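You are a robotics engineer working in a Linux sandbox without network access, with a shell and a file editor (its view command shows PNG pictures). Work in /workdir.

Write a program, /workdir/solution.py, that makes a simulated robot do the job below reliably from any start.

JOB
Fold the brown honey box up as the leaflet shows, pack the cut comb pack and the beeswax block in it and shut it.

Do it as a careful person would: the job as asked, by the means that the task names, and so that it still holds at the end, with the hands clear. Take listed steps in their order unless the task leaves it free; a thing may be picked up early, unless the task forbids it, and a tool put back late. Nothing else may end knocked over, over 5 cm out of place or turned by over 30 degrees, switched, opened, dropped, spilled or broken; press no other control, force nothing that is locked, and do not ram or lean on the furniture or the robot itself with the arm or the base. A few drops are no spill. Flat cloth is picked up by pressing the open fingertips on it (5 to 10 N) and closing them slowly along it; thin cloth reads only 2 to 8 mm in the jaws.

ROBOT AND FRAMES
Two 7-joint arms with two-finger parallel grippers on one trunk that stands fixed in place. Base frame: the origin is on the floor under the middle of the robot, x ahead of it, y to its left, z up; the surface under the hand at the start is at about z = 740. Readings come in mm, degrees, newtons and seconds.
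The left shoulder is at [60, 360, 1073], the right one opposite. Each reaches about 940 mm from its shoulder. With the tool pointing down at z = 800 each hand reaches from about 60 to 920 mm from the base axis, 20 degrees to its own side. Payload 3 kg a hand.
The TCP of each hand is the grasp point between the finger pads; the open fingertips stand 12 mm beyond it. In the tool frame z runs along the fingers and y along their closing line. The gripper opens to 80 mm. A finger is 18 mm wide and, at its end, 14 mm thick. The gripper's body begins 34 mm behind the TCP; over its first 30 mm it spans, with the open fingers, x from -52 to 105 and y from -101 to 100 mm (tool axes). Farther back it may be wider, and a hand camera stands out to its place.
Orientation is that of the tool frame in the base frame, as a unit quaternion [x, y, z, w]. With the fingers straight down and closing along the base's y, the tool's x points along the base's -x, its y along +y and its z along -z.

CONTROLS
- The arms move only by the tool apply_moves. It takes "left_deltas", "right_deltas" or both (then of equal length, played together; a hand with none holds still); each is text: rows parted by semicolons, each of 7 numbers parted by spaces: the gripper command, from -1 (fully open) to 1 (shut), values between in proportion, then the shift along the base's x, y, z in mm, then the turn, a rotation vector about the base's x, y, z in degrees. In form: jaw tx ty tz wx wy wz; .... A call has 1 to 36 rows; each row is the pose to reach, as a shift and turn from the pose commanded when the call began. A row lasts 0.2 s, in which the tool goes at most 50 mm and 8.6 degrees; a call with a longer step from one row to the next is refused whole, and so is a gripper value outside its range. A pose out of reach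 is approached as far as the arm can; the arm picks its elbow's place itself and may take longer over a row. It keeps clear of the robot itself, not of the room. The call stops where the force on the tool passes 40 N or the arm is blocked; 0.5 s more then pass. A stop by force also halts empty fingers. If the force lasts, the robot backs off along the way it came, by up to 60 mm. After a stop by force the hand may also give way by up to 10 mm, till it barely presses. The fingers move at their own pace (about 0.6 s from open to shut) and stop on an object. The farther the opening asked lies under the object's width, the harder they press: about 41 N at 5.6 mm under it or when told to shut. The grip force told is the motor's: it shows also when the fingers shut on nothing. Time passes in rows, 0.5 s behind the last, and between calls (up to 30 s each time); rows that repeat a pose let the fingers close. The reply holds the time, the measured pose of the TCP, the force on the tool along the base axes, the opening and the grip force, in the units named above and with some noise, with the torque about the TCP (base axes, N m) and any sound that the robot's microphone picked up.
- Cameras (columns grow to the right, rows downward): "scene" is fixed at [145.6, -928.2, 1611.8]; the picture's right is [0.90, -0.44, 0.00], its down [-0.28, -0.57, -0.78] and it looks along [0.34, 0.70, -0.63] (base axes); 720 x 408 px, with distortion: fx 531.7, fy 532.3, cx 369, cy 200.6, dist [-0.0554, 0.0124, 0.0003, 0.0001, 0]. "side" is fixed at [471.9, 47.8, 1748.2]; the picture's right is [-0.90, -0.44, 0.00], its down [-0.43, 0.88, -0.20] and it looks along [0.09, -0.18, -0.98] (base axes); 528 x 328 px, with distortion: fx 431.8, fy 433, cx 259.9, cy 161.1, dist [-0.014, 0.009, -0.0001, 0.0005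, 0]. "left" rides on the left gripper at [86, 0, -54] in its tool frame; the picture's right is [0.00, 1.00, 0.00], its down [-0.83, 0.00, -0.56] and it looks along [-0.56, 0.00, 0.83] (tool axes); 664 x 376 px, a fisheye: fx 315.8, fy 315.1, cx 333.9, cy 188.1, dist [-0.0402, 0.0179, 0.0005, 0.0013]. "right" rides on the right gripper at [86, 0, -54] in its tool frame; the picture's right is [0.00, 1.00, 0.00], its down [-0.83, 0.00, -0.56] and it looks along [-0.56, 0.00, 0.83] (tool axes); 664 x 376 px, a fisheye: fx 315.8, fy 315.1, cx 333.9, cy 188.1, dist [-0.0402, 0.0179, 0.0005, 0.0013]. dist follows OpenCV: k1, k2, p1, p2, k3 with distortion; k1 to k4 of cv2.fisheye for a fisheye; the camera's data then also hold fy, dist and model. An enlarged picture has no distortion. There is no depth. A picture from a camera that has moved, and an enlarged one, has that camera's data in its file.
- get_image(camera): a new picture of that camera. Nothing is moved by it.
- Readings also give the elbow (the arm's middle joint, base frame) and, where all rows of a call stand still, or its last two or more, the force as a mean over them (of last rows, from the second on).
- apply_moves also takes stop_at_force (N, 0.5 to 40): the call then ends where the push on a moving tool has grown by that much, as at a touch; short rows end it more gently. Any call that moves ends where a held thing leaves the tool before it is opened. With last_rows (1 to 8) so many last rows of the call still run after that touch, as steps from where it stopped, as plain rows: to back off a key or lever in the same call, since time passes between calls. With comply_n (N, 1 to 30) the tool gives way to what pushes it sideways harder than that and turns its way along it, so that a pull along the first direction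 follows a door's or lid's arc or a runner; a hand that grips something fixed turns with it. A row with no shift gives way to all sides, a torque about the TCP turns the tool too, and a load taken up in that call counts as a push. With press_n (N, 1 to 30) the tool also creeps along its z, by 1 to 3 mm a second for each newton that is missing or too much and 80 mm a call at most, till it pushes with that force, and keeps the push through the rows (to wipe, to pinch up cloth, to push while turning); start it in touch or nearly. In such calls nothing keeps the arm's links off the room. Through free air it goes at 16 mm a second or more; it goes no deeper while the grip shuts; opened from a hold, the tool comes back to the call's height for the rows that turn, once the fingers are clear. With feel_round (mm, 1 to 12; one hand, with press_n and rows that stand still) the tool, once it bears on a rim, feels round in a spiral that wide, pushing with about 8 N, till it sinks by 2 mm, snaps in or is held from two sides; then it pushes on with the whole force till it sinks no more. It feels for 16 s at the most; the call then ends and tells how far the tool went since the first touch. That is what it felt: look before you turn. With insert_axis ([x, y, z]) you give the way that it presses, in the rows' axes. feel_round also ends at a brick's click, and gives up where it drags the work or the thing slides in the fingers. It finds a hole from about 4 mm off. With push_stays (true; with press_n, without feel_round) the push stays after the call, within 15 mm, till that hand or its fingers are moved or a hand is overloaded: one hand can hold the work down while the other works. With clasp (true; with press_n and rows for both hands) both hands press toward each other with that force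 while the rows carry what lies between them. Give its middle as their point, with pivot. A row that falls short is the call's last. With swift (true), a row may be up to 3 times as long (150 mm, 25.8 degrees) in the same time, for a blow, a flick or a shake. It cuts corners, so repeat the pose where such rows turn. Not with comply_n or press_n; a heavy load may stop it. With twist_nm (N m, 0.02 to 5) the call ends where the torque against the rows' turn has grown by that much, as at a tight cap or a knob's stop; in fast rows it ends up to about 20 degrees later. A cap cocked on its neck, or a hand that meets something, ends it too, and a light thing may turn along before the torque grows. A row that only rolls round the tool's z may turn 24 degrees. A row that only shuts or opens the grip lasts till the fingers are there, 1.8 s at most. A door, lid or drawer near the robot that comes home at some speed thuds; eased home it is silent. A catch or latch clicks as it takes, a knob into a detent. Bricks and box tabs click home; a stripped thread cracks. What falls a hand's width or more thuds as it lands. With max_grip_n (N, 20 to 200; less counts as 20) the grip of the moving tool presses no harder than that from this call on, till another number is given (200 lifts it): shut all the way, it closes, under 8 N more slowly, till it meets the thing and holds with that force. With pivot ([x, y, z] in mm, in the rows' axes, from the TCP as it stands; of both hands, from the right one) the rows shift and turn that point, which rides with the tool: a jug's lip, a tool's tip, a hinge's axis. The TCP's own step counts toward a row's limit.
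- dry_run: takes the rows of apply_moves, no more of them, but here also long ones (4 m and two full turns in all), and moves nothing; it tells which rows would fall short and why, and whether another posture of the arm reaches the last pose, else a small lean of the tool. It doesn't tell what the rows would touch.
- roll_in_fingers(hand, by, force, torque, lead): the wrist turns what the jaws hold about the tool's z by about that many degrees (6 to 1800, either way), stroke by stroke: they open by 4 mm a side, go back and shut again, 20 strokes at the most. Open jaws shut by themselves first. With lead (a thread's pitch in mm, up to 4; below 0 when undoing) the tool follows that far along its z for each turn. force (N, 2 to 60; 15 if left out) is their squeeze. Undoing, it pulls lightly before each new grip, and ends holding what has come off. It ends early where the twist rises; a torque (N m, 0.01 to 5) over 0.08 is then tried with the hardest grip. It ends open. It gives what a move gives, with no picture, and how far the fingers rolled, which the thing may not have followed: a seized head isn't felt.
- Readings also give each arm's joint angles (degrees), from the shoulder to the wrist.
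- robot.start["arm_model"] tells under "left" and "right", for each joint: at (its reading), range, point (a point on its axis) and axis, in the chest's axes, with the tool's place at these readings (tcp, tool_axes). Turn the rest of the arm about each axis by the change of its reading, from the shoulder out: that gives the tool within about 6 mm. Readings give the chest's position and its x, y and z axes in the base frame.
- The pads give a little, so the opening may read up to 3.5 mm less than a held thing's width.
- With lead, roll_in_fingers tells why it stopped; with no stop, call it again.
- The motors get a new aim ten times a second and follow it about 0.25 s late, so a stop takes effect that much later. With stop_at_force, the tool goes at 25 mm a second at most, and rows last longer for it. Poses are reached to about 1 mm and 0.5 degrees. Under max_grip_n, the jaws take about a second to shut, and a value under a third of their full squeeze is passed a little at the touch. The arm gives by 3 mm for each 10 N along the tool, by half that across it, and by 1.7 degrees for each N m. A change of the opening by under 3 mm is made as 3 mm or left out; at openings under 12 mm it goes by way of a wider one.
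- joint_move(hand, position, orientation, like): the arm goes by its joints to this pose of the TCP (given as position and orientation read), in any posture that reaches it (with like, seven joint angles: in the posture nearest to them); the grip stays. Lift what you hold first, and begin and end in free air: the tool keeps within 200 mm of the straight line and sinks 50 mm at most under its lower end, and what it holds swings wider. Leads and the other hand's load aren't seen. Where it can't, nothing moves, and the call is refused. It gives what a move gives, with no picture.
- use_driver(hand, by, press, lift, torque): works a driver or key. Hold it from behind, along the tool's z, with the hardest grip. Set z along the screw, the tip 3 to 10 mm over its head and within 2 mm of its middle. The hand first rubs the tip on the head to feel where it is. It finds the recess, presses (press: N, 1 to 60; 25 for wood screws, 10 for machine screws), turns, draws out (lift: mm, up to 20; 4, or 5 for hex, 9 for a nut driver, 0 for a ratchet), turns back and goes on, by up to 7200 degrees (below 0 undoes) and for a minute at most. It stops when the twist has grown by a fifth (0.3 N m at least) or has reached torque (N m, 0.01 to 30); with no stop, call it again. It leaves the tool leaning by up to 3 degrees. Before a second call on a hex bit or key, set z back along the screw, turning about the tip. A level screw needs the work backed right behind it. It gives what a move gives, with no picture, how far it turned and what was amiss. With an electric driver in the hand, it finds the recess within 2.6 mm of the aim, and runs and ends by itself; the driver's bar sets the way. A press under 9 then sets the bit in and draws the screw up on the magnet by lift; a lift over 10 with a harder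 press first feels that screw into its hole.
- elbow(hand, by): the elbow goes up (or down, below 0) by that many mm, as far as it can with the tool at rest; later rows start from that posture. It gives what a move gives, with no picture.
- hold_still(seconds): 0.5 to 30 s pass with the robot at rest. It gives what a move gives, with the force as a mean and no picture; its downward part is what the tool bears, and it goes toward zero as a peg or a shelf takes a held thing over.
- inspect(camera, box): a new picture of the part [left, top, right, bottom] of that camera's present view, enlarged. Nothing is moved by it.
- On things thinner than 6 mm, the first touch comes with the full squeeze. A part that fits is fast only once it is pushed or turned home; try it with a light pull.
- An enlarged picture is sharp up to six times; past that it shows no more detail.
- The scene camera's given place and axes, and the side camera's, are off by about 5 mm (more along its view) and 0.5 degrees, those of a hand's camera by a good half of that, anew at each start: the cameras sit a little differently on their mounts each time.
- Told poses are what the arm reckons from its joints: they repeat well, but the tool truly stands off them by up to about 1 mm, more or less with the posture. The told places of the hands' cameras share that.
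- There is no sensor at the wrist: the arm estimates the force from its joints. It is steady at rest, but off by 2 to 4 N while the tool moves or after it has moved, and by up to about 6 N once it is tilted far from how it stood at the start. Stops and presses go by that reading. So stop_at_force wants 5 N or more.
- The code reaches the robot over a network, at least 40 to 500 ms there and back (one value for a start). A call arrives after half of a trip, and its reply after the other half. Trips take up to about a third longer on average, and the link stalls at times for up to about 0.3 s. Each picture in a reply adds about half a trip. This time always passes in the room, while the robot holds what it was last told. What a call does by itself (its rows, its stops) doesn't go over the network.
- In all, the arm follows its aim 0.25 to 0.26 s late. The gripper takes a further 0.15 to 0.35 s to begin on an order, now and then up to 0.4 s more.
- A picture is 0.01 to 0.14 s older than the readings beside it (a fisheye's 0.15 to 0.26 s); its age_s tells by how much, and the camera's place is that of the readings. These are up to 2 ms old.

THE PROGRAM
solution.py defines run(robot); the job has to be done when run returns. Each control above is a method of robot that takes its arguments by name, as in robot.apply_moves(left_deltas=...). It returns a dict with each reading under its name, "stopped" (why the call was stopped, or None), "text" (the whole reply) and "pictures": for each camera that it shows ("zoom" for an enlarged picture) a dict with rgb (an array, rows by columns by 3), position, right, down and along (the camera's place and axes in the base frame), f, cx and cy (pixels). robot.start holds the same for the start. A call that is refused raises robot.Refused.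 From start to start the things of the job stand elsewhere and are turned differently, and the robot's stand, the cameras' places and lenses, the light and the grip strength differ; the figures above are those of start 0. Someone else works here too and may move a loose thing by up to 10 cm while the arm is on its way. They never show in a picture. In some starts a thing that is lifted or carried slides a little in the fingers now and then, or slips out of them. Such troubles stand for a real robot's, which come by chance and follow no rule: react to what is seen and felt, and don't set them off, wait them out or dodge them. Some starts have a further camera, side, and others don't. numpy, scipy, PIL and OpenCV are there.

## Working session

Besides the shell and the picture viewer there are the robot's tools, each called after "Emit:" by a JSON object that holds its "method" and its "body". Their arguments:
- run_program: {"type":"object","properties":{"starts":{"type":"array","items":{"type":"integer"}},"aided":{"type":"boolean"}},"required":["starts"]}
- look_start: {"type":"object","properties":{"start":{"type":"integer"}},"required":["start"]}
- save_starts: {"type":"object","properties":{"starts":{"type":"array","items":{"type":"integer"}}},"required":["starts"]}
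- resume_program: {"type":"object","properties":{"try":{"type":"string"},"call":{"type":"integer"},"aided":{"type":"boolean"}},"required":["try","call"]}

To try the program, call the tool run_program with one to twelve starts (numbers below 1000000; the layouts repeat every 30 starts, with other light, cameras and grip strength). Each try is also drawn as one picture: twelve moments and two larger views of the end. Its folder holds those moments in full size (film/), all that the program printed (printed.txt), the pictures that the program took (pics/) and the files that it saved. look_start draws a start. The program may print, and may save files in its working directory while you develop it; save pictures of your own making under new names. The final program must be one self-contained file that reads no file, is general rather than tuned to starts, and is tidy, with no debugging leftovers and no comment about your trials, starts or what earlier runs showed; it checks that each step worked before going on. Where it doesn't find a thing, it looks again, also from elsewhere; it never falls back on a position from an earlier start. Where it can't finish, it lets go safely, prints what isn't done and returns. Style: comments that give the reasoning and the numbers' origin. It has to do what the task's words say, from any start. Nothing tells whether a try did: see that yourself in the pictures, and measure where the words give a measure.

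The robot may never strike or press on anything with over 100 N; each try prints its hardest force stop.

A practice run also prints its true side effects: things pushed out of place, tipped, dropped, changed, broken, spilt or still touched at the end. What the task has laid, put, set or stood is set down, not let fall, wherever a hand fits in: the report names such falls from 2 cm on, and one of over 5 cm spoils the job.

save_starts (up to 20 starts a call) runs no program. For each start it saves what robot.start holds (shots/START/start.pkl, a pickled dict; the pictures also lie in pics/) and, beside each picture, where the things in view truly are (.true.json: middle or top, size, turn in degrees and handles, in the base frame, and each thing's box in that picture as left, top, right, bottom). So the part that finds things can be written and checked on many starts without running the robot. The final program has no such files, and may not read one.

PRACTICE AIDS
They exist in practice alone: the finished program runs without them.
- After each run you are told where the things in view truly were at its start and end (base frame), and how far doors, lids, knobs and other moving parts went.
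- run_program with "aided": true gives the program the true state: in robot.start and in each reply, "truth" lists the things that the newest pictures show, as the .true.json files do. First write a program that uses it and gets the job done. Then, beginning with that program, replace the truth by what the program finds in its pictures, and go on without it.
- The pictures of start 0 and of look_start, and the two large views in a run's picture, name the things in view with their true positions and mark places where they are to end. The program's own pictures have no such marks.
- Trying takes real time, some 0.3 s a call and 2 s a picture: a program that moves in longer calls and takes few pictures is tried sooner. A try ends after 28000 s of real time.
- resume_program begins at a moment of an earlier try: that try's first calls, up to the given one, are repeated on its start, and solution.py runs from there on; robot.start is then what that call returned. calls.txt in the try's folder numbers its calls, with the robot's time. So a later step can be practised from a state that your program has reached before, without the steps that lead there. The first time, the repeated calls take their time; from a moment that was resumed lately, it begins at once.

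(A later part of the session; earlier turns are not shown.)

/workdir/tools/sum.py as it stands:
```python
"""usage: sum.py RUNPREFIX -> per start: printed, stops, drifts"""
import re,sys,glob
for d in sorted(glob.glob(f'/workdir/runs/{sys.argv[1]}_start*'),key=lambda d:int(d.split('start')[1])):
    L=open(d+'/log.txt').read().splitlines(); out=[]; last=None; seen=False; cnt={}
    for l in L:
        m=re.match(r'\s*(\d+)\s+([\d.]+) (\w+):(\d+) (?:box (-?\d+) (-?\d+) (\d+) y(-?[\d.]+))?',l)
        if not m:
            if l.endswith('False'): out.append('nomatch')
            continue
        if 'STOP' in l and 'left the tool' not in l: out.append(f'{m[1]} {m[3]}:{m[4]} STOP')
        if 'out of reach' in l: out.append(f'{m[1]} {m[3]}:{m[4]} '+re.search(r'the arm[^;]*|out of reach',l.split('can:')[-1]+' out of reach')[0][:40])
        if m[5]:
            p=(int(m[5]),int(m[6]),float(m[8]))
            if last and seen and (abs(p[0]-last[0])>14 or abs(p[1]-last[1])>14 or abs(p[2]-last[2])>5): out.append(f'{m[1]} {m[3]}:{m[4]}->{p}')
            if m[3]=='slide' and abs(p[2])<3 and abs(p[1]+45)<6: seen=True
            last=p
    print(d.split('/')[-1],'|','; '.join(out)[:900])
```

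```bash
cd /workdir; cat src/e_shut.py
```

```text
# ---------------------------------------------------------------------------------------------- lid and packing

class Packer(Folder):
    """Raises the lid, packs the goods and shuts the box."""

    def front_hold(self, z):
        """The right fingertips over the front wall, the hand leaning well away from the lid's path."""
        return self.box.tip(0, -59.5, z, -90, 44, 40, corner=1)

    def hold_front(self):
        self.holder = "right"
        self.move("right", self.front_hold(100), self.front_hold(51))
        self.move("right", self.front_hold(41), mm=1.3)
        self.wait(1.5)
        if self.arms.pose("right")[0][2] - self.arms.aim["right"][0][2] < 8 * GIVE:
            raise Trouble("the fingers have slipped off the front wall")

    def behind_lid(self, y, z, lean):
        return self.box.tip(0, y, z, 90, lean, 0, corner=-1)

    def pushing_lid(self, wall, lid):
        """The shut left fingers on the lid's outside, with the back wall and the lid creased by these angles.

        The wrist leans back as far as its camera clears the table, and the fingertips keep near enough to the
        lid's far edge for the palm, 46 mm behind them, not to catch the flap."""
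        angle = wall + lid
        hinge, along, outside = [HALF_Y, CARD / 2] + WALL * cs(wall), cs(angle), cs(angle - 90)
        height = (hinge + 80 * along)[1]
        lean = min(np.interp(angle, [110, 145], [50, 40]), 22 + np.degrees(np.arcsin(min(height - 6, 123) / 123)))
        skew = angle + lean - 90        # between the fingers and the lid
        if skew < 0:    # the lid's far edge rides on the fingers' back; the flap is 34 mm long and rests at 73 degrees
            tip = hinge + LID * along - min(22, 41 - 34 * cs(skew + 73)[0]) * cs(90 - lean)
        else:           # the nearer the hinge they push, the more it is the back wall that gives
            back = min(np.interp(skew, [0, 17, 46, 60], [22, 32, 48, 70]), np.interp(angle, [110, 135], [70, 43]))
            tip = hinge + (LID - back) * along
            if skew > 90:       # past square, their other edge is the one that touches
                tip += 2 * CORNER * cs(skew - 90)[1] * outside
        return self.behind_lid(*(tip + CARD / 2 * outside), lean)

    def push_lid(self, last):
        """Pins the box and pushes the lid up from behind until it stands at last degrees to the table.

        The back wall takes most of the turn until it meets the ears. Returns the way the hand went."""
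        wall, lid = self.state["back wall"], self.state["lid"]
        path = [self.pushing_lid(wall - 8, lid)]
        for angle in steps(wall + lid - 1, last, 5):
            raised = min(90, wall + 0.85 * (angle - wall - lid))
            path.append(self.pushing_lid(raised, angle - raised))
        behind = shifted(path[0], self.box.vector(0, 55))
        self.move("left", self.behind_lid(290, 160, 25))
        if wall + lid < 135:    # beyond that the flap hangs over the front wall, and the push is a downward one
            self.hold_front()
        self.move("left", behind, mm=25)
        self.move("left", path[0], mm=10)
        self.move("left", *path[1:], mm=5)
        return [behind] + path

    def start_back_wall(self):
        """Lifts the lid by a wing, as one stiff piece with the back wall, so that the lower crease gives first."""
        box, first = self.box, max(self.state["back wall"], 0)

        def handle(angle, height=17, gap=None):
            raised = turn(box.vector(1, 0), angle)
            rotation = raised @ box.tool(90, 28)
            inward = np.interp(angle - first, [0, 20], [0, 3.5])    # keeps the crease down on the table
            tips = box.point(0, HALF_Y, CARD / 2) + raised @ box.vector(WING_X, WALL + 62 - inward, height)
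            return tips - TIP * rotation[:, 2], rotation, gap

        self.move("left", handle(first, 90, 30))
        self.hold_front()
        self.move("left", handle(first), mm=8)
        self.move("left", handle(first, gap=0), max_grip_n=40)
        self.move("left", *map(handle, steps(first, 56, 3)), laden=True)    # any higher and the arms would meet
        self.wait(3)
        self.move("left", *map(handle, steps(56, 26, 4)))
        self.move("left", handle(26, gap=25), max_grip_n=200)
        self.move("left", handle(26, 70), mm=8)
        self.move("left", self.behind_lid(290, 160, 20))
        self.state["back wall"] = 24

    def stand_back_wall(self):
        """Stands the back wall against the ears; it springs back to half way."""
        path = self.push_lid(min(108 + self.state["lid"], 130))
        self.wait(2)
        self.move("left", *path[::-1], mm=12)
        self.move("left", self.behind_lid(290, 160, 20))
        self.state["back wall"] = 44

    def fold_back_wall(self):
        def recheck():
            self.look_over("right", 80, "back wall", "lid")

        def act():
            if self.state["back wall"] + self.state["lid"] < 18:    # too low for the fingers to get under the lid
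                self.start_back_wall()
            else:
                self.stand_back_wall()
            self.move("right", self.front_hold(100), mm=15)
            recheck()

        self.rest(*HANDS)
        self.fold("raising the back wall", lambda: self.state["back wall"] > 35, act, recheck, tries=5)

    def look_inside(self):
        """Notes which of the goods lie in the box, and at which X and Y."""
        view = self.view("right", viewpoint(self.box.point(0, 10), self.box.yaw - 90, 260, -20))
        self.match([view], [])
        found = {name: find_block(name, [view], CARD) for name in GOODS}
        spots = {name: self.box.local(place.origin)[:2] for name, place in found.items() if place}
        self.packed = {name: spot for name, spot in spots.items() if np.all(np.abs(spot) < [HALF_X, HALF_Y])}

    def put_in(self, name, place, x, z):
        """Takes one of the goods over the front wall and lets go at X = x with the fingertips at height z."""
        place = self.grasp("right", name, place)
        box = self.box
        low, high = GRIP_Z + 12, GRIP_Z + 52
        self.carry("right", name, place.tip(0, 0, low, 0), place.tip(-110, 0, low, 0), box.tip(x, -150, low, -90))
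        self.carry("right", name, box.tip(x, -125, high, -90), box.tip(x, 4, high, -90), mm=25)
        self.carry("right", name, box.tip(x, 4, z + 5, -90), mm=6)
        self.move("right", box.tip(x, 4, z, -90), mm=1.5)
        self.move("right", box.tip(x, 4, z, -90, gap=self.arms.gap("right") + 4), max_grip_n=200)
        self.move("right", box.tip(x, 4, 60, -90), mm=6)

    def pack(self, name, place, x, z):
        def recheck():
            nonlocal place
            self.look_inside()
            if name not in self.packed:
                place = self.locate(name)
                self.rest(*HANDS)

        def act():
            self.put_in(name, place, x, z)
            recheck()

        self.repeat(f"packing the {name}", lambda: name in self.packed, act, recheck, tries=4)

    def push_comb(self):
        """The shut fingers slide the comb pack to X = -38, which leaves a gap at the side for the lid's wing."""
        y = self.packed.get("comb pack", (0, 4))[1]

        def pushing(x, z):
            return self.box.tip(x, y, z, -90, gap=0)

        self.move("right", pushing(38, 90), pushing(38, 60))
        self.move("right", pushing(38, 12), mm=8)
        self.move("right", pushing(4, 12), mm=3)
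        self.move("right", pushing(12, 14), pushing(12, 100), mm=15)
        self.look_inside()

    def pack_goods(self, places):
        """Both lie lengthwise along Y. The walls leave the fingers no room to set the comb down far to the side,
        so it is pushed there; the wax is let go with the fingertips just over the comb, 12 mm above the bottom."""
        self.keep_in_place()
        self.pack("comb pack", places["comb pack"], -15, GRIP_Z + CARD + 0.5)
        self.repeat("pushing the comb pack aside", lambda: "comb pack" in self.packed and self.packed["comb pack"][0] < -32,
                    self.push_comb, self.look_inside)
        self.pack("wax block", places["wax block"], 21, CARD + GOODS["comb pack"][2] + 1)

    def tuck_flap(self):
        """Step 8. The left hand swings the lid over while the right one bends the flap in behind the front wall."""
        def guiding(y, z, lean=30):
            return self.box.tip(0, y, z, -90, lean, 40, corner=-1)

        def tucking(lid, flap, radius=25):
            # The fingertips' edge on the flap's outside, never so low that the fingers meet the front wall.
            y, z = ([HALF_Y, CARD / 2 + WALL] + LID * cs(90 + lid)
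                    + radius * cs(90 + lid + flap) + CARD / 2 * cs(lid + flap))
            return guiding(y, max(z, 54.5))

        self.push_lid(145)
        if self.holder:
            self.move("right", self.front_hold(50), guiding(-85, 64, 44), mm=4)
        self.move("right", guiding(-88, 92), mm=4 if self.holder else 20)
        self.holder = None
        self.move("left", self.pushing_lid(90, 63), mm=2)
        self.state.update({"back wall": 88, "lid": 65})
        self.move("right", *(tucking(63, flap) for flap in (42, 60, 75, 90, 106)), mm=2)
        down = ((67, 25), (71, 25), (74, 21), (77, 16))
        self.move_both({"left": [self.pushing_lid(90, lid) for lid, _ in down],
                        "right": [tucking(lid, 104, radius) for lid, radius in down]}, mm=1.5)
        self.move("right", guiding(-80, 58), mm=3)
        self.move("right", guiding(-110, 110), mm=15)

    def press_lid(self):
        """Presses the lid home and gives its creases time to set."""
        for lid in (82, 86, 89, 92, 95):
            self.move("left", self.pushing_lid(90, lid), mm=2)
            if self.arms.push("left") > 18:
                break
        self.wait(10)
        self.move("left", shifted(self.arms.aim["left"], 10 * UP), mm=2)
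        self.move("left", shifted(self.arms.aim["left"], self.box.vector(0, 40, 60)), mm=15)
        self.state.update({"back wall": 88, "lid": 92, "flap": 87})

    def shut(self):
        """Only the flap's friction behind the front wall keeps the lid down, so a lid that stays down is tucked in."""
        def angle():
            return self.state["back wall"] + self.state["lid"]

        def recheck():
            self.rest(*HANDS)
            self.move("left", AWAY["left"])
            self.look("right", [viewpoint(self.box.point(0, 30), self.box.yaw - 90, 300, -12),
                                viewpoint(self.box.point(0, 20, 20), self.box.yaw - 170, 280, 12)], "back wall", "lid")
            self.rest(*HANDS)

        def act():
            if angle() < 165:
                self.tuck_flap()
            else:
                self.move("left", *(shifted(self.pushing_lid(90, 72), z * UP, 0) for z in (80, 10)), mm=20)
            self.press_lid()
            recheck()

        self.look_over("right", 80, "back wall", "lid")
        self.repeat("shutting the lid", lambda: angle() > 175, act, recheck, tries=4)


def run(robot):
    job = Packer(robot)
    places = {}

    def set_up():
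        job.survey()
        for name, offset in (("wax block", 65), ("comb pack", -65)):
            places[name] = job.park(name, job.work.origin[0] + offset)
        job.bring_blank()

    def fold_ears():
        job.fold_ears(1)
        job.fold_ears(-1)

    def crease_lid():
        job.rest(*HANDS)
        for name, goal, least in (("right wing", 92, 86), ("left wing", 92, 86), ("right wing", 92, 86), ("flap", 73, 64)):
            job.fold_lid_part(name, goal, least)

    plan = [("clear the work place", set_up), ("fold the sides up", job.fold_sides), ("fold the ears in", fold_ears),
            ("roll and lock the front wall", job.fold_front), ("crease the wings and the flap", crease_lid),
            ("raise the back wall", job.fold_back_wall), ("pack the goods", lambda: job.pack_goods(places)),
            ("shut the lid", job.shut)]
    try:
        while plan:
            plan[0][1]()
            plan.pop(0)
        print("The box is folded, packed and shut.")
    except Trouble as trouble:
        print(f"Stopped: {trouble}. Not done: {', '.join(name for name, _ in plan)}.")
    try:
        job.withdraw()
    except Trouble as trouble:
        print(f"The hands could not be drawn clear: {trouble}.")
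```

```bash
cd /workdir; cat src/b_vision.py; cat mkd; cat tools/lg.sh; cat tools/mkresume.py; cat exp/e34.py
```

```text
# ---------------------------------------------------------------------------------------------- the blank

CARD = 3.0                                  # thickness of the card; the creases turn about its middle plane
HALF_X, HALF_Y, WALL = 76.5, 61.5, 43.1     # the bottom's creases and the height of the walls
EAR_Y, ROLL_Y, LID_Y, FLAP_Y, WING_X = 58.3, -108.0, 104.6, 217.5, 72.0     # the other creases, blank lying flat
LID = FLAP_Y - LID_Y
MIDDLE = 48.0       # Y of the flat blank's middle
SWEEP = 215.0       # the flat blank's corners lie within this radius of its middle
SIDE_NAMES = {1: "right", -1: "left"}


def both_halves(*corners):
    return [(sign * x, y) for x, y in corners for sign in (1, -1)]


def panels():
    """name: (parent, a point of the crease, direction away from the crease, corners), traced from the flat blank."""
    found = {
        "bottom": (None, (0, 0), (0, 1), both_halves((HALF_X, -HALF_Y), (HALF_X, HALF_Y))),
        "front wall": ("bottom", (0, -HALF_Y), (0, -1), both_halves((78, -HALF_Y), (78, -104.6))),
        "wall top": ("front wall", (0, -104.6), (0, -1), both_halves((74, -104.6), (73.7, -111.3))),
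        "inner wall": ("wall top", (0, -111.3), (0, -1), both_halves((73.7, -111.3), (70.8, -153))),
        "back wall": ("bottom", (0, HALF_Y), (0, 1), both_halves((76.3, HALF_Y), (76.3, LID_Y))),
        "lid": ("back wall", (0, LID_Y), (0, 1), both_halves((72.5, LID_Y), (72.5, FLAP_Y))),
        "flap": ("lid", (0, FLAP_Y), (0, 1), both_halves((67, FLAP_Y), (55.5, 251.5)))}
    for sign, side in SIDE_NAMES.items():
        for name, (parent, (x, y), (u, v), corners) in {
            "side": ("bottom", (HALF_X, 0), (1, 0), [(HALF_X, -59), (119.7, -59), (119.7, 59), (HALF_X, 59)]),
            "front ear": (side + " side", (0, -EAR_Y), (0, -1),
                          [(79.7, -EAR_Y), (117.7, -EAR_Y), (117.7, -94.7), (107.5, -114.7), (79.7, -114.7)]),
            "back ear": (side + " side", (0, EAR_Y), (0, 1),
                         [(79.7, EAR_Y), (117.7, EAR_Y), (117.7, 88), (107.5, 108), (79.7, 108)]),
            "wing": ("lid", (WING_X, 0), (1, 0), [(WING_X, 109.5), (79, 111), (86, 115.5), (93, 123.5), (100.5, 135),
                                                  (107, 148), (107, 197), (WING_X, 210.5)]),
        }.items():
            found[f"{side} {name}"] = parent, (sign * x, y), (sign * u, v), [(sign * a, b) for a, b in corners]
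    return found


def slab(corners, height):
    return np.array([(x, y, z) for z in (0.0, height) for x, y in corners])


PANELS = panels()
SLABS = {name: slab(panel[3], CARD) for name, panel in PANELS.items()}
CREASES = [name for name in PANELS if name != "bottom"]
PLACE = ["x", "y", "yaw"]
GOODS = {"comb pack": (82.0, 56.0, 20.0), "wax block": (80.0, 48.0, 17.0)}     # length, width, height


def frame_of(state):
    return Frame(state["x"], state["y"], state["yaw"])


def box_pieces(state):
    """Corners of every panel in the base frame. A state holds the box's place and the angle of each crease."""
    frame = frame_of(state)
    placed = {"bottom": (frame.axes, frame.origin)}
    for name in CREASES:
        parent, (x, y), (u, v), _ = PANELS[name]
        axes, origin = placed[parent]
        pivot, folded = np.array([x, y, CARD / 2]), turn([v, -u, 0], state[name])
        placed[name] = axes @ folded, origin + axes @ (pivot - folded @ pivot)
    return [SLABS[name] @ axes.T + origin for name, (axes, origin) in placed.items()]


def block_pieces(name, floor):
    """The same for one of the goods, lying on a floor that high above the table."""
    length, width, height = GOODS[name]
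    corners = slab(both_halves((length / 2, -width / 2), (length / 2, width / 2)), height) + floor * UP
    return lambda state: [corners @ frame_of(state).axes.T + frame_of(state).origin]


# ---------------------------------------------------------------------------------------------- vision

class View:
    """A hand camera's picture. Shapes are compared with it by the shadow they would cast on the table from the lens."""

    def __init__(self, picture, mount):
        self.picture = picture
        self.set_mount(mount)
        rgb = cv2.GaussianBlur(picture["rgb"].astype(np.float32), (0, 0), 0.8) + 1
        # The green table serves as colour reference, which takes out the camera's cast and exposure.
        lit = rgb[rgb[..., 1] > 50]
        redness = lit[:, 0] / lit[:, 1]
        rgb /= np.median(lit[redness < np.percentile(redness, 10) + 0.06], axis=0)
        red, blue = np.log(rgb[..., 0] / rgb[..., 1]), np.log(rgb[..., 2] / rgb[..., 1])
        # Log colour ratios (red, blue) against the table: card (0.26, -0.11), wax and comb (0.3 to 0.4, -0.5),
        # card in shade (0.2, 0) and 0.7 times as bright, the comb's label (0.16, -0.04) and 1.7 times as bright,
        # the grey robot (0.12, 0.08).
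        shaded = (red > 0.155) & (np.abs(blue - 0.01) < 0.05) & (rgb[..., 1] < 0.85)
        self.table = ((red < 0.08) & (np.abs(blue) < 0.12) & (rgb[..., 1] > 0.3)).astype(np.float32)
        self.card = ((red > 0.19) & (red < 0.42) & (blue > -0.28) & (blue < -0.03) | shaded).astype(np.float32)
        self.yellow = ((red > 0.18) & (blue < -0.28)).astype(np.float32)
        self.label = ((red > 0.1) & (red < 0.21) & (np.abs(blue + 0.06) < 0.09) & (rgb[..., 1] > 1.2)).astype(np.float32)
        self.warmth = rgb[..., 0] - rgb[..., 1]     # zero on the table, in shadow too, so edges are not biased

    def set_mount(self, mount):
        """Corrects the told camera pose by a shift (mm) and a turn (degrees) in the camera's own axes."""
        told = np.column_stack([self.picture[axis] for axis in ("right", "down", "along")])
        self.position = self.picture["position"] + told @ mount[:3]
        self.axes = told @ cv2.Rodrigues(np.radians(mount[3:]))[0]

    def cast(self, points):
        rays = points - self.position
        return self.position[:2] + rays[..., :2] * (TABLE - self.position[2]) / np.minimum(rays[..., 2:], -1)

    def rays(self, xy, height=0.0):
        """Directions, in camera axes, to places at a height above the table."""
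        return (np.concatenate([xy, np.full(xy.shape[:-1] + (1,), TABLE + height)], -1) - self.position) @ self.axes

    def sample(self, layer, xy, height=0.0):
        """Values of a picture layer at a 2-D array of places; zero outside the picture."""
        x, y, z = np.moveaxis(self.rays(xy, height), -1, 0)
        radius = np.hypot(x, y) + 1e-9
        angle = np.arctan2(radius, z)
        scale = angle * np.polyval([*self.picture["dist"][::-1], 1], angle ** 2) / radius
        columns = self.picture["cx"] + self.picture["f"] * x * scale
        rows = self.picture["cy"] + self.picture["fy"] * y * scale
        return cv2.remap(layer, columns.astype(np.float32), rows.astype(np.float32), cv2.INTER_LINEAR)


class Grid:
    """A raster over a part of the table; its rows run along the base's y and its columns along x."""

    def __init__(self, low, high, cell):
        self.low, self.cell = np.asarray(low, float), cell
        self.xy = np.stack(np.meshgrid(*(np.arange(a, b, cell) for a, b in zip(low, high))), -1)

    def paint(self, shapes):
        mask = np.zeros(self.xy.shape[:2], np.uint8)
        for shape in shapes:
            corners = np.round((shape - self.low) / self.cell * 16).astype(np.int32)
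            cv2.fillConvexPoly(mask, cv2.convexHull(corners), 1, shift=4)
        return mask


TABLE_GRID = Grid((150, -600), (950, 600), 4)


def best_match(layers, templates, period):
    """Slides and turns templates (convex shapes about the origin, one list per layer) over layers on TABLE_GRID.

    Returns the best place and the mean value of the layers under the templates there."""
    cell = TABLE_GRID.cell
    reach = cell * np.ceil(max(np.linalg.norm(shape, axis=1).max() for shapes in templates for shape in shapes) / cell)
    window = Grid((-reach, -reach), (reach + 1, reach + 1), cell)
    best = {}, -np.inf
    for yaw in range(0, period, 5):
        masks = [window.paint([shape @ turn(UP, yaw)[:2, :2].T for shape in shapes]).astype(np.float32)
                 for shapes in templates]
        score = sum(cv2.filter2D(layer, -1, mask, borderType=cv2.BORDER_CONSTANT) for layer, mask in zip(layers, masks))
        score /= np.sum(masks)
        if score.max() > best[1]:
            x, y = TABLE_GRID.xy.reshape(-1, 2)[score.argmax()]
            best = {"x": x, "y": y, "yaw": wrap(yaw)}, score.max()
    return best


def climb(views, layers, grid, pieces, state, moves):
    """Makes the shape cover the most of the layers. Each move names values and the offsets to try on them."""
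    maps = [view.sample(layer, grid.xy) for view, layer in zip(views, layers)]

    def cover(trial):
        corners = pieces(trial)
        return sum(values[grid.paint([view.cast(piece) for piece in corners]) > 0].sum()
                   for view, values in zip(views, maps))

    for move in moves:
        changes = sorted(itertools.product(*move.values()), key=np.linalg.norm)     # a tie goes to the least change
        state = max(({**state, **{name: state[name] + by for name, by in zip(move, change)}} for change in changes), key=cover)
    return state


def find_blank(views):
    """Rough place of the flat blank anywhere on the table, or None."""
    evidence = np.clip(sum(view.sample(view.card - view.table, TABLE_GRID.xy) for view in views), -1, 1)
    place, score = best_match([evidence], [[corners[:, :2] for corners in SLABS.values()]], 360)
    return place if score > 0.6 else None


def find_block(name, views, floor=0.0):
    """Frame of one of the goods, its X along the long side, or None."""
    length, width, height = GOODS[name]

    def evidence(layer):
        return np.max([view.sample(getattr(view, layer), TABLE_GRID.xy, floor + height) for view in views], axis=0)

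    def band(first, last):
        return np.array([(x, y) for x in (first, last) for y in (-width / 2 + 3, width / 2 - 3)])

    if name == "comb pack":     # orange ends, and a pale label across the middle 30 mm
        ends = np.maximum(evidence("yellow"), 0.6 * evidence("card"))       # glare on the film pales them to card colour
        place, score = best_match([ends, evidence("label") - ends], [[band(-38, -19), band(19, 38)], [band(-11, 11)]], 180)
    else:
        place, score = best_match([evidence("yellow") - evidence("label")], [[band(3 - length / 2, length / 2 - 3)]], 180)
    if score < 0.7:
        return None
    grid = Grid((place["x"] - 90, place["y"] - 90), (place["x"] + 90, place["y"] + 90), 0.75)
    layers = [1.3 * np.maximum(view.yellow, view.label * (name == "comb pack")) - 0.3 - 0.7 * view.table for view in views]
    moves = [{key: step * np.arange(-3, 4)} for step in (2, 1, 0.4) for key in PLACE]
    return frame_of(climb(views, layers, grid, block_pieces(name, floor), place, moves))


def outline(view, pieces):
    """Points on the rim of the pieces' joint shadow, as weights of the pieces' corners, and the outward normals."""
    shadows = [view.cast(piece) for piece in pieces]
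    firsts = np.cumsum([0] + [len(piece) for piece in pieces])
    weights, normals, hulls = [], [], []
    for shadow, first in zip(shadows, firsts):
        ring = cv2.convexHull(shadow.astype(np.float32), returnPoints=False)[:, 0]
        sides = shadow[np.roll(ring, -1)] - shadow[ring]
        lengths = np.linalg.norm(sides, axis=1)
        outward = sides[:, ::-1] * [1, -1] / lengths[:, None]
        hulls.append((outward, (outward * shadow[ring]).sum(1)))
        for a, b, length, normal in zip(ring, np.roll(ring, -1), lengths, outward):
            for along in np.arange(2.5, length - 2, 4) / length:
                weight = np.zeros(firsts[-1])
                weight[[first + a, first + b]] = 1 - along, along
                weights.append(weight)
                normals.append(normal)
    weights, normals = np.array(weights), np.array(normals)
    points = view.cast(weights @ np.vstack(pieces))
    free = np.ones(len(points), bool)
    for margin in (0.2, 2.5, 5):    # also drops the rims of slits, which are too narrow to show the table
        for outward, limits in hulls:
            free &= ((points + margin * normals) @ outward.T > limits).any(1)
    return weights[free], normals[free]


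def find_edges(view, pieces, reach):
    """Searches across the expected rim for steps from card to table.

    Returns the rim points that found one (weights, normals), the rays to the steps, and how many points were in plain view."""
    weights, normals = outline(view, pieces)
    points = view.cast(weights @ np.vstack(pieces))
    pixel = np.linalg.norm(view.rays(points), axis=1) / view.picture["f"]      # mm on the table
    count = int(reach / np.median(pixel)) + 4
    offsets = np.arange(-count, count + 1) * pixel[:, None]
    lines = points[:, None] + offsets[..., None] * normals[:, None]
    across = normals[:, None, ::-1] * [1, -1]
    warmth = np.mean([view.sample(view.warmth, lines + side * across) for side in (-1.2, 0, 1.2)], axis=0)
    card, table = view.sample(view.card, lines) > 0.5, view.sample(view.table, lines) > 0.5
    drop = warmth[:, 2:-4] - warmth[:, 4:-2]
    is_step = (card[:, :-6] | card[:, 1:-5]) & table[:, 6:] & (drop > 0.05)
    is_step &= (drop >= np.roll(drop, 1, axis=1)) & (drop >= np.roll(drop, -1, axis=1))
    is_step[:, [0, -1]] = False
    found = np.flatnonzero(is_step.any(1))
    nearest = np.where(is_step, np.abs(offsets[:, 3:-3]), np.inf).argmin(1)[found]
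    before, peak, after = (drop[found, nearest + i] for i in (-1, 0, 1))
    distance = offsets[found, nearest + 3] + pixel[found] * 0.5 * (after - before) / (2 * peak - before - after + 1e-6)
    plain = (card | table)[:, [count - 3, count + 3]].all(1).sum()
    return weights[found], normals[found], view.rays(points[found] + distance[:, None] * normals[found]), plain


def fit_box(views, state, spread, mount=None):
    """Fits the values named in spread (their prior standard deviations) to the box's rim in the views.

    With a mount, the camera's six mount errors are fitted too. Returns the state, the mount and the share of
    the visible rim that agrees."""
    names = list(spread)
    prior = np.array([state[name] for name in names] + [0.0] * 6 * (mount is not None))
    sigma = np.array([*spread.values()] + [3, 3, 3, 0.3, 0.3, 0.3] * (mount is not None))     # as told of the mounts
    values = prior.copy()
    if mount is not None:
        values[-6:] = mount

    def pieces_for(trial):
        if mount is not None:
            for view in views:
                view.set_mount(trial[-6:])
        return box_pieces({**state, **dict(zip(names, trial))})

    def misses(trial):
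        corners = np.vstack(pieces_for(trial))
        return np.concatenate([
            ((view.cast(weights @ corners) - view.cast(view.position + rays @ view.axes.T)) * normals).sum(1)
            for view, (weights, normals, rays, _) in zip(views, edges)])

    for reach in (14, 10, 7, 5, 3, 2.5):
        pieces = pieces_for(values)
        edges = [find_edges(view, pieces, reach) for view in views]
        miss = misses(values)
        slopes = np.column_stack([(misses(values + 0.05 * unit) - miss) / 0.05 for unit in np.eye(len(values))])
        change = np.zeros(len(values))
        for scale in reach / np.array([2, 3, 4, 4]):    # robust least squares: far-off edges lose their weight
            weighted = slopes.T / (1 + ((miss + slopes @ change) / scale) ** 2) ** 2
            change = -np.linalg.solve(weighted @ slopes + np.diag(sigma ** -2.0),
                                      weighted @ miss + (values - prior) / sigma ** 2)
        values = values + change
    agreeing = np.sum(np.abs(misses(values)) < 1.5) / max(sum(edge[3] for edge in edges), 40)
    return {**state, **dict(zip(names, values))}, values[-6:] if mount is not None else None, agreeing
#!/bin/bash
cat src/[a-e]_*.py dev/log.py "$@" > solution.py
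#!/bin/bash
# usage: lg.sh run first last  -> compact log
awk -v a=${2:-0} -v b=${3:-9999} '{ if ($1 ~ /^[0-9]+$/) n=$1; if (n>=a && n<=b) print }' runs/$1/log.txt | grep -v 'get_image *$' | sed -E 's/ +/ /g; s/ 74[12] y/ y/; s/ t0 / /; s/stopped in //; s/the force on the tool passed its limit//; s/\(the reading.*//' | cut -c1-${4:-200}
"""usage: mkresume.py RUN CALL  -> prints dev code that rebuilds the job's state at that call"""
import sys,pickle,re,numpy as np
run,call='/workdir/runs/'+sys.argv[1],int(sys.argv[2])
f=open(run+'/looks.pkl','rb'); last=None
try:
    while 1:
        x=pickle.load(f)
        if x[0]<=call: last=x
except EOFError: pass
near,far=re.search(r'near far (\S+) (\S+)',open(run+'/log.txt').read()).groups()
print('''
def resumed(robot):
    j=Packer(robot); j.arms.job=j; note_truth(robot.start)
    j.state=%r
    j.mounts={h:np.array(m) for h,m in %r.items()}
    j.near,j.far=%s,%s; j.work=Frame(min(max(470, j.near + 165), j.far - 205), -45, 0)
    for h in HANDS: j.arms.read_aim(h)
    return j
'''%({k:float(v) for k,v in last[3].items()},{h:[float(v) for v in m] for h,m in last[4].items()},near,far))
def run(robot):
    j=resumed(robot); box=j.box
    def show(tag):
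        j.arms.call("get_image", camera="scene"); print(tag,[(n,TRUTH.get(n,{}).get('now')) for n in ('wall top','inner wall','front wall','left side','right side')], j.arms.push('right'))
    try:
        show('before')
        for y in (-55.5,):
            j.move("right", box.tip(0, y, 100, -90, 0, 68), box.tip(0, y, 51, -90, 0, 68))
            for z in (38, 36, 34.5, 33.5):
                j.move("right", box.tip(0, y, z, -90, 0, 68), mm=1); j.wait(1); show(z)
                if j.arms.push('right')>28: break
            j.wait(3); show('held'); j.wait(6); show('held')
            j.move("right", box.tip(0, y, 60, -90, 0, 68), mm=3); j.wait(3); show('released')
    except Trouble as e: print(e)
```

```bash
cd /workdir; ls runs | tail -30; python3 tools/sum.py 061
```

```text
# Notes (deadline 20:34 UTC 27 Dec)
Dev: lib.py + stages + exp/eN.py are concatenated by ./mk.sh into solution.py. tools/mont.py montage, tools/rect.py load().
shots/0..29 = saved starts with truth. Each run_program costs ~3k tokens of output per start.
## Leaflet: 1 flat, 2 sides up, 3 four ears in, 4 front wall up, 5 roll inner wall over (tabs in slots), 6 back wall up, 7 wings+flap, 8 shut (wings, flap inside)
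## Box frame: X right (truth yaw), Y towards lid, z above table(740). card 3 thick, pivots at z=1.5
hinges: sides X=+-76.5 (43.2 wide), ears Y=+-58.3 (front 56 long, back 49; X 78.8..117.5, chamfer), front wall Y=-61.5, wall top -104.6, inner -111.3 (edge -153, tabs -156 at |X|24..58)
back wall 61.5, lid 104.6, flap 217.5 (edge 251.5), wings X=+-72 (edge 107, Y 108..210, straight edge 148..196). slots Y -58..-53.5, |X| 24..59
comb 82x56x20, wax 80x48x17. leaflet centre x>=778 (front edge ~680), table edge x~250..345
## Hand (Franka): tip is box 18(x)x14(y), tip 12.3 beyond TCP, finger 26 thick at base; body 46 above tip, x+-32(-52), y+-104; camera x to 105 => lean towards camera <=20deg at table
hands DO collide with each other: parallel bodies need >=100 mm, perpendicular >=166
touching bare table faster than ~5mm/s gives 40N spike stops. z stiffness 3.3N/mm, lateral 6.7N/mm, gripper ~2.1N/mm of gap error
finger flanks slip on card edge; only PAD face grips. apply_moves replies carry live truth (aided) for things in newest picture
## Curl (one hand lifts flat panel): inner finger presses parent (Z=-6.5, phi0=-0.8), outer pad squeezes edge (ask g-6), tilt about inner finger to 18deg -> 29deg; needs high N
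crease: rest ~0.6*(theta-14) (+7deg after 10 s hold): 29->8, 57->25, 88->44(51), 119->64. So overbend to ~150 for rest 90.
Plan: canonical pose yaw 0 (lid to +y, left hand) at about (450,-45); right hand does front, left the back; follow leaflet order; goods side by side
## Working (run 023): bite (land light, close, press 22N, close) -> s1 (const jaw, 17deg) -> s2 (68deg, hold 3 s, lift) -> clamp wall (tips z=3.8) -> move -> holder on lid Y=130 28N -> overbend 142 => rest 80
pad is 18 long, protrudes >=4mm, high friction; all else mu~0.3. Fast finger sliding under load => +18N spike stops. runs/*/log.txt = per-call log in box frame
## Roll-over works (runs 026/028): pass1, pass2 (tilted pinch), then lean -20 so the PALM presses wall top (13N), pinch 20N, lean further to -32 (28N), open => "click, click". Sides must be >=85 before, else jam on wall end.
resume 028_start5 call 162 = tray locked
054_start10
055_start10
056_start10
057_start30
057_start35
057_start37
057_start39
057_start41
057_start42
057_start44
057_start45
057_start47
057_start48
057_start49
057_start50
058_start47
059_start47
060_start47
061_start31
061_start32
061_start33
061_start43
061_start51
061_start52
061_start53
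061_start55
061_start56
061_start57
061_start58
061_start59
061_start31 | 319 slide:893->(472, -46, 0.0)
061_start32 | 176 stroke:850 STOP; 189 stroke:850 STOP; 224 slide:893->(532, -45, 0.0)
061_start33 | 232 slide:893->(489, -45, 0.0)
061_start43 | 84 stroke:850 STOP; 174 lift_off:662 STOP; 269 raise_front:1063 the arm would meet the other arm; 287 slide:893->(460, -47, 0.4)
061_start51 | 341 slide:893->(472, -45, 0.4)
061_start52 | 154 stroke:850 STOP; 166 slide:893->(489, -45, 0.0); 221 slide:893->(489, -46, 0.0); 459 stroke:850 STOP; 471 slide:893->(489, -47, 0.0)
061_start53 | 300 lock_front:1105 STOP; 439 slide:893->(472, -44, 0.0)
061_start55 | 190 slide:893->(489, -47, 0.0)
061_start56 | 82 bite:829 STOP; 85 draw_out:638 the arm would meet the other arm; 86 draw_out:636 the arm would meet the other arm; 87 draw_out:636 the arm would meet the other arm; 88 draw_out:636 the arm would meet the other arm; 89 draw_out:636 the arm would meet the other arm; 90 draw_out:636 the arm would meet the other arm; 91 draw_out:636 the arm would meet the other arm; 92 draw_out:636 the arm would meet the other arm; 93 draw_out:636 the arm would meet the other arm; 94 draw_out:636 the arm would meet the other arm; 95 draw_out:636 the arm would meet the other arm; 96 draw_out:636 the arm would meet the other arm; 97 draw_out:636 the arm would meet the other arm; 98 draw_out:636 the arm would meet the other arm; 99 draw_out:636 the arm would meet the other arm
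061_start57 | 
061_start58 | 356 slide:893->(537, -45, 0.0)
061_start59 | 185 slide:893->(537, -45, 0.0)
```

```bash
cd /workdir; tools/lg.sh 061_start56 66 90 260; cat dev/log.py
```

```text
 66 106.1 bite:821 box 417 133 y-58.7 R(-65.2 0.6 5.2)(-123.9 0.5 1.1) g58.8 f0.0 F(1 -0 2) 
 67 107.8 bite:823 box 419 131 y-58.5 R(-60.1 -0.5 4.8)(-119.4 -0.4 0.9) g59.4 f1.1 F(-2 -0 3) 
 68 109.8 bite:825 box 420 130 y-58.2 R(-60.1 -0.3 2.3)(-119.2 0.1 0.3) g59.1 f0.9 F(2 -6 18) 
 69 110.7 bite:827 box 420 130 y-58.2 R(-60.1 -0.3 2.2)(-119.2 0.1 0.2) g59.1 f0.9 F(4 -8 23) 
 70 112.0 bite:829 box 420 130 y-58.2 R(-60.3 -0.1 2.2)(-119.0 0.3 0.2) g58.8 f11.1 F(3 -8 23) 
 71 114.7 stroke:850 box 420 130 y-58.4 R(-62.5 0.6 5.4)(-113.9 0.8 22.0) g54.0 f11.5 F(-2 -4 19) ls=30 
 72 115.8 stroke:851 box 420 130 y-58.4 RF19 hold_still 
 73 117.5 stroke:856 box 421 127 y-58.2 R(-65.4 0.3 14.4)(-114.0 0.8 30.9) g51.3 f0.1 F(1 0 -1) ls=11 
 74 118.9 stroke:857 box 421 127 y-58.2 R(-44.2 -0.3 109.3)(-124.3 0.5 109.7) g80.1 f0.1 F(2 -0 -0) 
 75 120.4 view:517 box 421 127 y-58.2 R(96.8 -22.6 165.1)(16.7 -22.1 165.0) g80.1 f0.0 F(2 -0 -1) 
 SEE 421.0 127.3 y-58.4 err(-0.2 0.2 -0.2) ls=9/11 ag 0.98 0.99 True
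 77 122.7 bite:820 box 421 127 y-58.2 R(-52.4 -0.1 10.9)(-125.2 0.2 6.5) g72.9 f0.1 F(3 -1 -0) 
 78 124.4 bite:821 box 421 127 y-58.2 R(-51.8 0.5 4.9)(-124.6 0.9 0.6) g72.9 f0.1 F(3 2 2) 
 79 126.2 bite:823 box 422 126 y-58.2 R(-45.6 -0.4 4.7)(-118.6 -0.2 0.6) g73.2 f1.3 F(-2 -1 2) 
 80 127.9 bite:825 box 424 125 y-58.2 R(-45.9 -1.0 2.4)(-119.1 -0.5 1.4) g73.2 f0.7 F(2 -5 17) ls=13 
 81 128.9 bite:827 box 424 125 y-58.2 R(-46.0 -0.8 2.3)(-119.2 -0.3 0.9) g73.2 f1.3 F(3 -7 21) 
 82 129.8 bite:829 box 427 121 y-57.7 R(-51.2 -0.2 2.7)(-123.8 1.1 0.9) g72.6 f0.1 F(1 -0 2) STOP row 1 (right hand):  at 40 N 
 83 131.4 rest:526 box 427 121 y-57.9 L(-202.6 70.9 229.8)(-160.0 138.7 229.6) g80.1 f0.1 F(0 2 -1) [ 14 -26 -10 159 -6 47 -81] [ 36 49 25 101 -33 38 49]
 84 135.1 draw_out:636 box 427 121 y-57.9 R(-49.2 -0.2 72.3)(-129.0 0.9 71.1) g79.8 f0.1 F(2 -1 -0) 
 85 136.1 draw_out:638 box 427 121 y-57.9 R(-49.8 -0.5 139.4)(-129.6 0.6 138.2) g79.8 f0.0 F(2 0 -0) [ 14 -26 -10 159 -6 47 -81] [ 31 34 32 105 -24 49 44] right hand out of reach, approached as far as the arm can: row 2 (row 2: the arm would meet the other arm
 86 139.0 draw_out:636 box 427 121 y-57.9 R(-49.4 0.0 144.2)(-129.2 1.0 143.0) g79.8 f0.0 F(2 0 -1) [ 14 -26 -10 159 -6 47 -81] [ 1 71 81 100 -73 79 66] right hand out of reach, approached as far as the arm can: row 5 (row 5: the arm would meet the other arm; 
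 87 139.7 draw_out:636 box 427 121 y-57.9 R(-49.4 0.0 144.2)(-129.2 1.0 143.0) g79.8 f0.0 F(2 0 -1) [ 14 -26 -10 159 -6 47 -81] [ 1 71 81 100 -73 79 66] right hand out of reach, approached as far as the arm can: row 1 (row 1: the arm would meet the other arm; 
 88 140.4 draw_out:636 box 427 121 y-57.9 R(-49.4 0.0 144.2)(-129.2 1.0 143.0) g79.8 f0.1 F(2 0 -1) [ 14 -26 -10 159 -6 47 -81] [ 1 71 81 100 -73 79 66] right hand out of reach, approached as far as the arm can: row 1 (row 1: the arm would meet the other arm; 
 89 141.2 draw_out:636 box 427 121 y-57.9 R(-49.4 0.0 144.2)(-129.2 1.0 143.0) g79.8 f0.1 F(2 0 -1) [ 14 -26 -10 159 -6 47 -81] [ 1 71 81 100 -73 79 66] right hand out of reach, approached as far as the arm can: row 1 (row 1: the arm would meet the other arm; 
 90 141.9 draw_out:636 box 427 121 y-57.9 R(-49.4 0.0 144.2)(-129.2 1.0 143.0) g79.8 f0.0 F(2 0 -1) [ 14 -26 -10 159 -6 47 -81] [ 1 71 81 100 -73 79 66] right hand out of reach, approached as far as the arm can: row 1 (row 1: the arm would meet the other arm; 

# ---------------------------------------------------------------- development only
import traceback, pickle
np.set_printoptions(precision=1, suppress=True, linewidth=200)
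TRUTH = {}
def note_truth(r):
    t = r.get('truth')
    if t:
        for x in (t['things'] if isinstance(t, dict) else t):
            TRUTH[x['name'].replace('brown honey box ', '') if x['name'] != 'lid' else 'jar lid'] = dict(x, t=id(t))
def true_frame(name='brown honey box'):
    t = TRUTH[name]; c = np.array(t['centre'], float); yaw = t['yaw']
    l, w = TRUTH.get('lid'), TRUTH.get('back wall')
    if name == 'brown honey box' and l and w and l['t'] == t['t'] and abs(l['now']) < 3 and abs(w['now']) < 3:
        d = np.array(l['centre']) - c; yaw += np.clip(wrap(np.degrees(np.arctan2(-d[0], d[1])) - yaw), -.5, .5)
    return Frame(c[0], c[1], yaw)
def log(*a): open('log.txt', 'a').write(' '.join(str(x) for x in a) + '\n')
_call = Arms.call; _old = {}
def call(s, control, **k):
    r = _call(s, control, **k); note_truth(r); s.n = getattr(s, 'n', 0) + 1
    st = [f for f in traceback.extract_stack() if f.filename.endswith('solution.py') and f.name not in ('call', 'send', 'move', 'move_both', '<genexpr>', '<lambda>', 'wait', '<listcomp>')][-1]
    out = '%3d %6.1f %s:%d ' % (s.n, s.readings['time_s'], st.name, st.lineno)
    B = WORLD
    if 'brown honey box' in TRUTH:
        t = TRUTH['brown honey box']; B = true_frame(); out += 'box %.0f %.0f %.0f y%.1f t%.0f ' % (*t['centre'], B.yaw, t['tilt'])
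    elif getattr(s, 'job', None) is not None and getattr(s.job, 'box', None) is not None: B = s.job.box
    for h in HANDS:
        if h + '_deltas' in k:
            p, R = s.pose(h); g = s.gap(h); a = B.local(p + R @ [0, -g / 2, TIP]); c = B.local(p + R @ [0, g / 2, TIP]); F = B.axes.T @ r[h + '_force']
            out += '%s(%.1f %.1f %.1f)(%.1f %.1f %.1f) g%.1f f%.1f F(%.0f %.0f %.0f) ' % (h[0].upper(), *a, *c, g, s.grip(h), *F)
        elif abs(s.push(h)) > 7: out += '%sF%.0f ' % (h[0].upper(), s.push(h))
    if control != 'apply_moves': out += control + ' '
    for n, v in TRUTH.items():
        if 'now' in v and _old.get(n, 0) != round(v['now']): _old[n] = round(v['now']); out += '%s=%d ' % (''.join(w[0] for w in n.split()), _old[n])
    if control == 'joint_move' or st.name == 'rest' or 'out of reach' in r['text']: out += ' '.join(str(np.round(s.readings[h + '_joint angles']).astype(int)) for h in HANDS).replace('  ', ' ')
    if r.get('stopped'): out += 'STOP ' + r['stopped'][:90]
    for l in r['text'].split('\n'):
        if 'heard' in l or 'out of reach' in l: out += ' ' + l[:150]
    log(out)
    if control == 'get_image' and r.get('truth'): pickle.dump((s.n, k['camera'], s.readings['time_s'], dict(TRUTH), [s.pose(h) for h in HANDS]), open('truth.pkl', 'ab'))
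    return r
Arms.call = call
TN = {n: n.replace('wing', 'lid wing').replace('flap', 'lid flap') for n in CREASES}
def errs(s):
    out = 'SEE %.1f %.1f y%.1f ' % tuple(s.state[k] for k in PLACE)
    if 'brown honey box' in TRUTH:
        B = true_frame(); out += 'err(%.1f %.1f %.1f) ' % (*B.local(s.box.origin)[:2], wrap(s.box.yaw - B.yaw))
    return out + ' '.join('%s=%.0f/%s' % (''.join(w[0] for w in TN[n].split()), s.state[n], '%.0f' % TRUTH[TN[n]]['now'] if TN[n] in TRUTH else '?') for n in CREASES if abs(s.state[n]) > 2 or abs(TRUTH.get(TN[n], {}).get('now', 0)) > 2)
_fit = fit_box; AG = []
def fit_box(*a, **k):
    r = _fit(*a, **k); AG.append('%.2f' % r[2]); return r
_match = Bench.match
def match(s, views, loose):
    AG.clear(); before = dict(s.state); r = _match(s, views, loose); log('   ', errs(s), 'ag', *AG, r)
    pickle.dump((s.arms.n, before, loose, dict(s.state), s.mounts, len(views)), open('looks.pkl', 'ab')); return r
Bench.match = match
_survey = Bench.survey
def survey(s):
    s.arms.job = s; note_truth(s.arms.robot.start); _survey(s); log('   ', errs(s), 'ag', *AG, s.mounts, 'near far', s.near, s.far)
Bench.survey = survey
_find = find_block
def find_block(name, views, floor=0.0):
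    F = _find(name, views, floor); t = TRUTH.get({'comb pack': 'cut comb pack', 'wax block': 'beeswax block'}[name])
    log('    FIND', name, F and (F.origin[:2], round(F.yaw)), *(('err', F.origin[:2] - t['centre'][:2], round(wrap(F.yaw - t['yaw'], 180), 1)) if F and t else ())); return F
_run = run
def run(robot):
    try: _run(robot)
    except Exception as e: print('ERR', repr(e)[:200], [f.lineno for f in traceback.extract_tb(e.__traceback__)])
```

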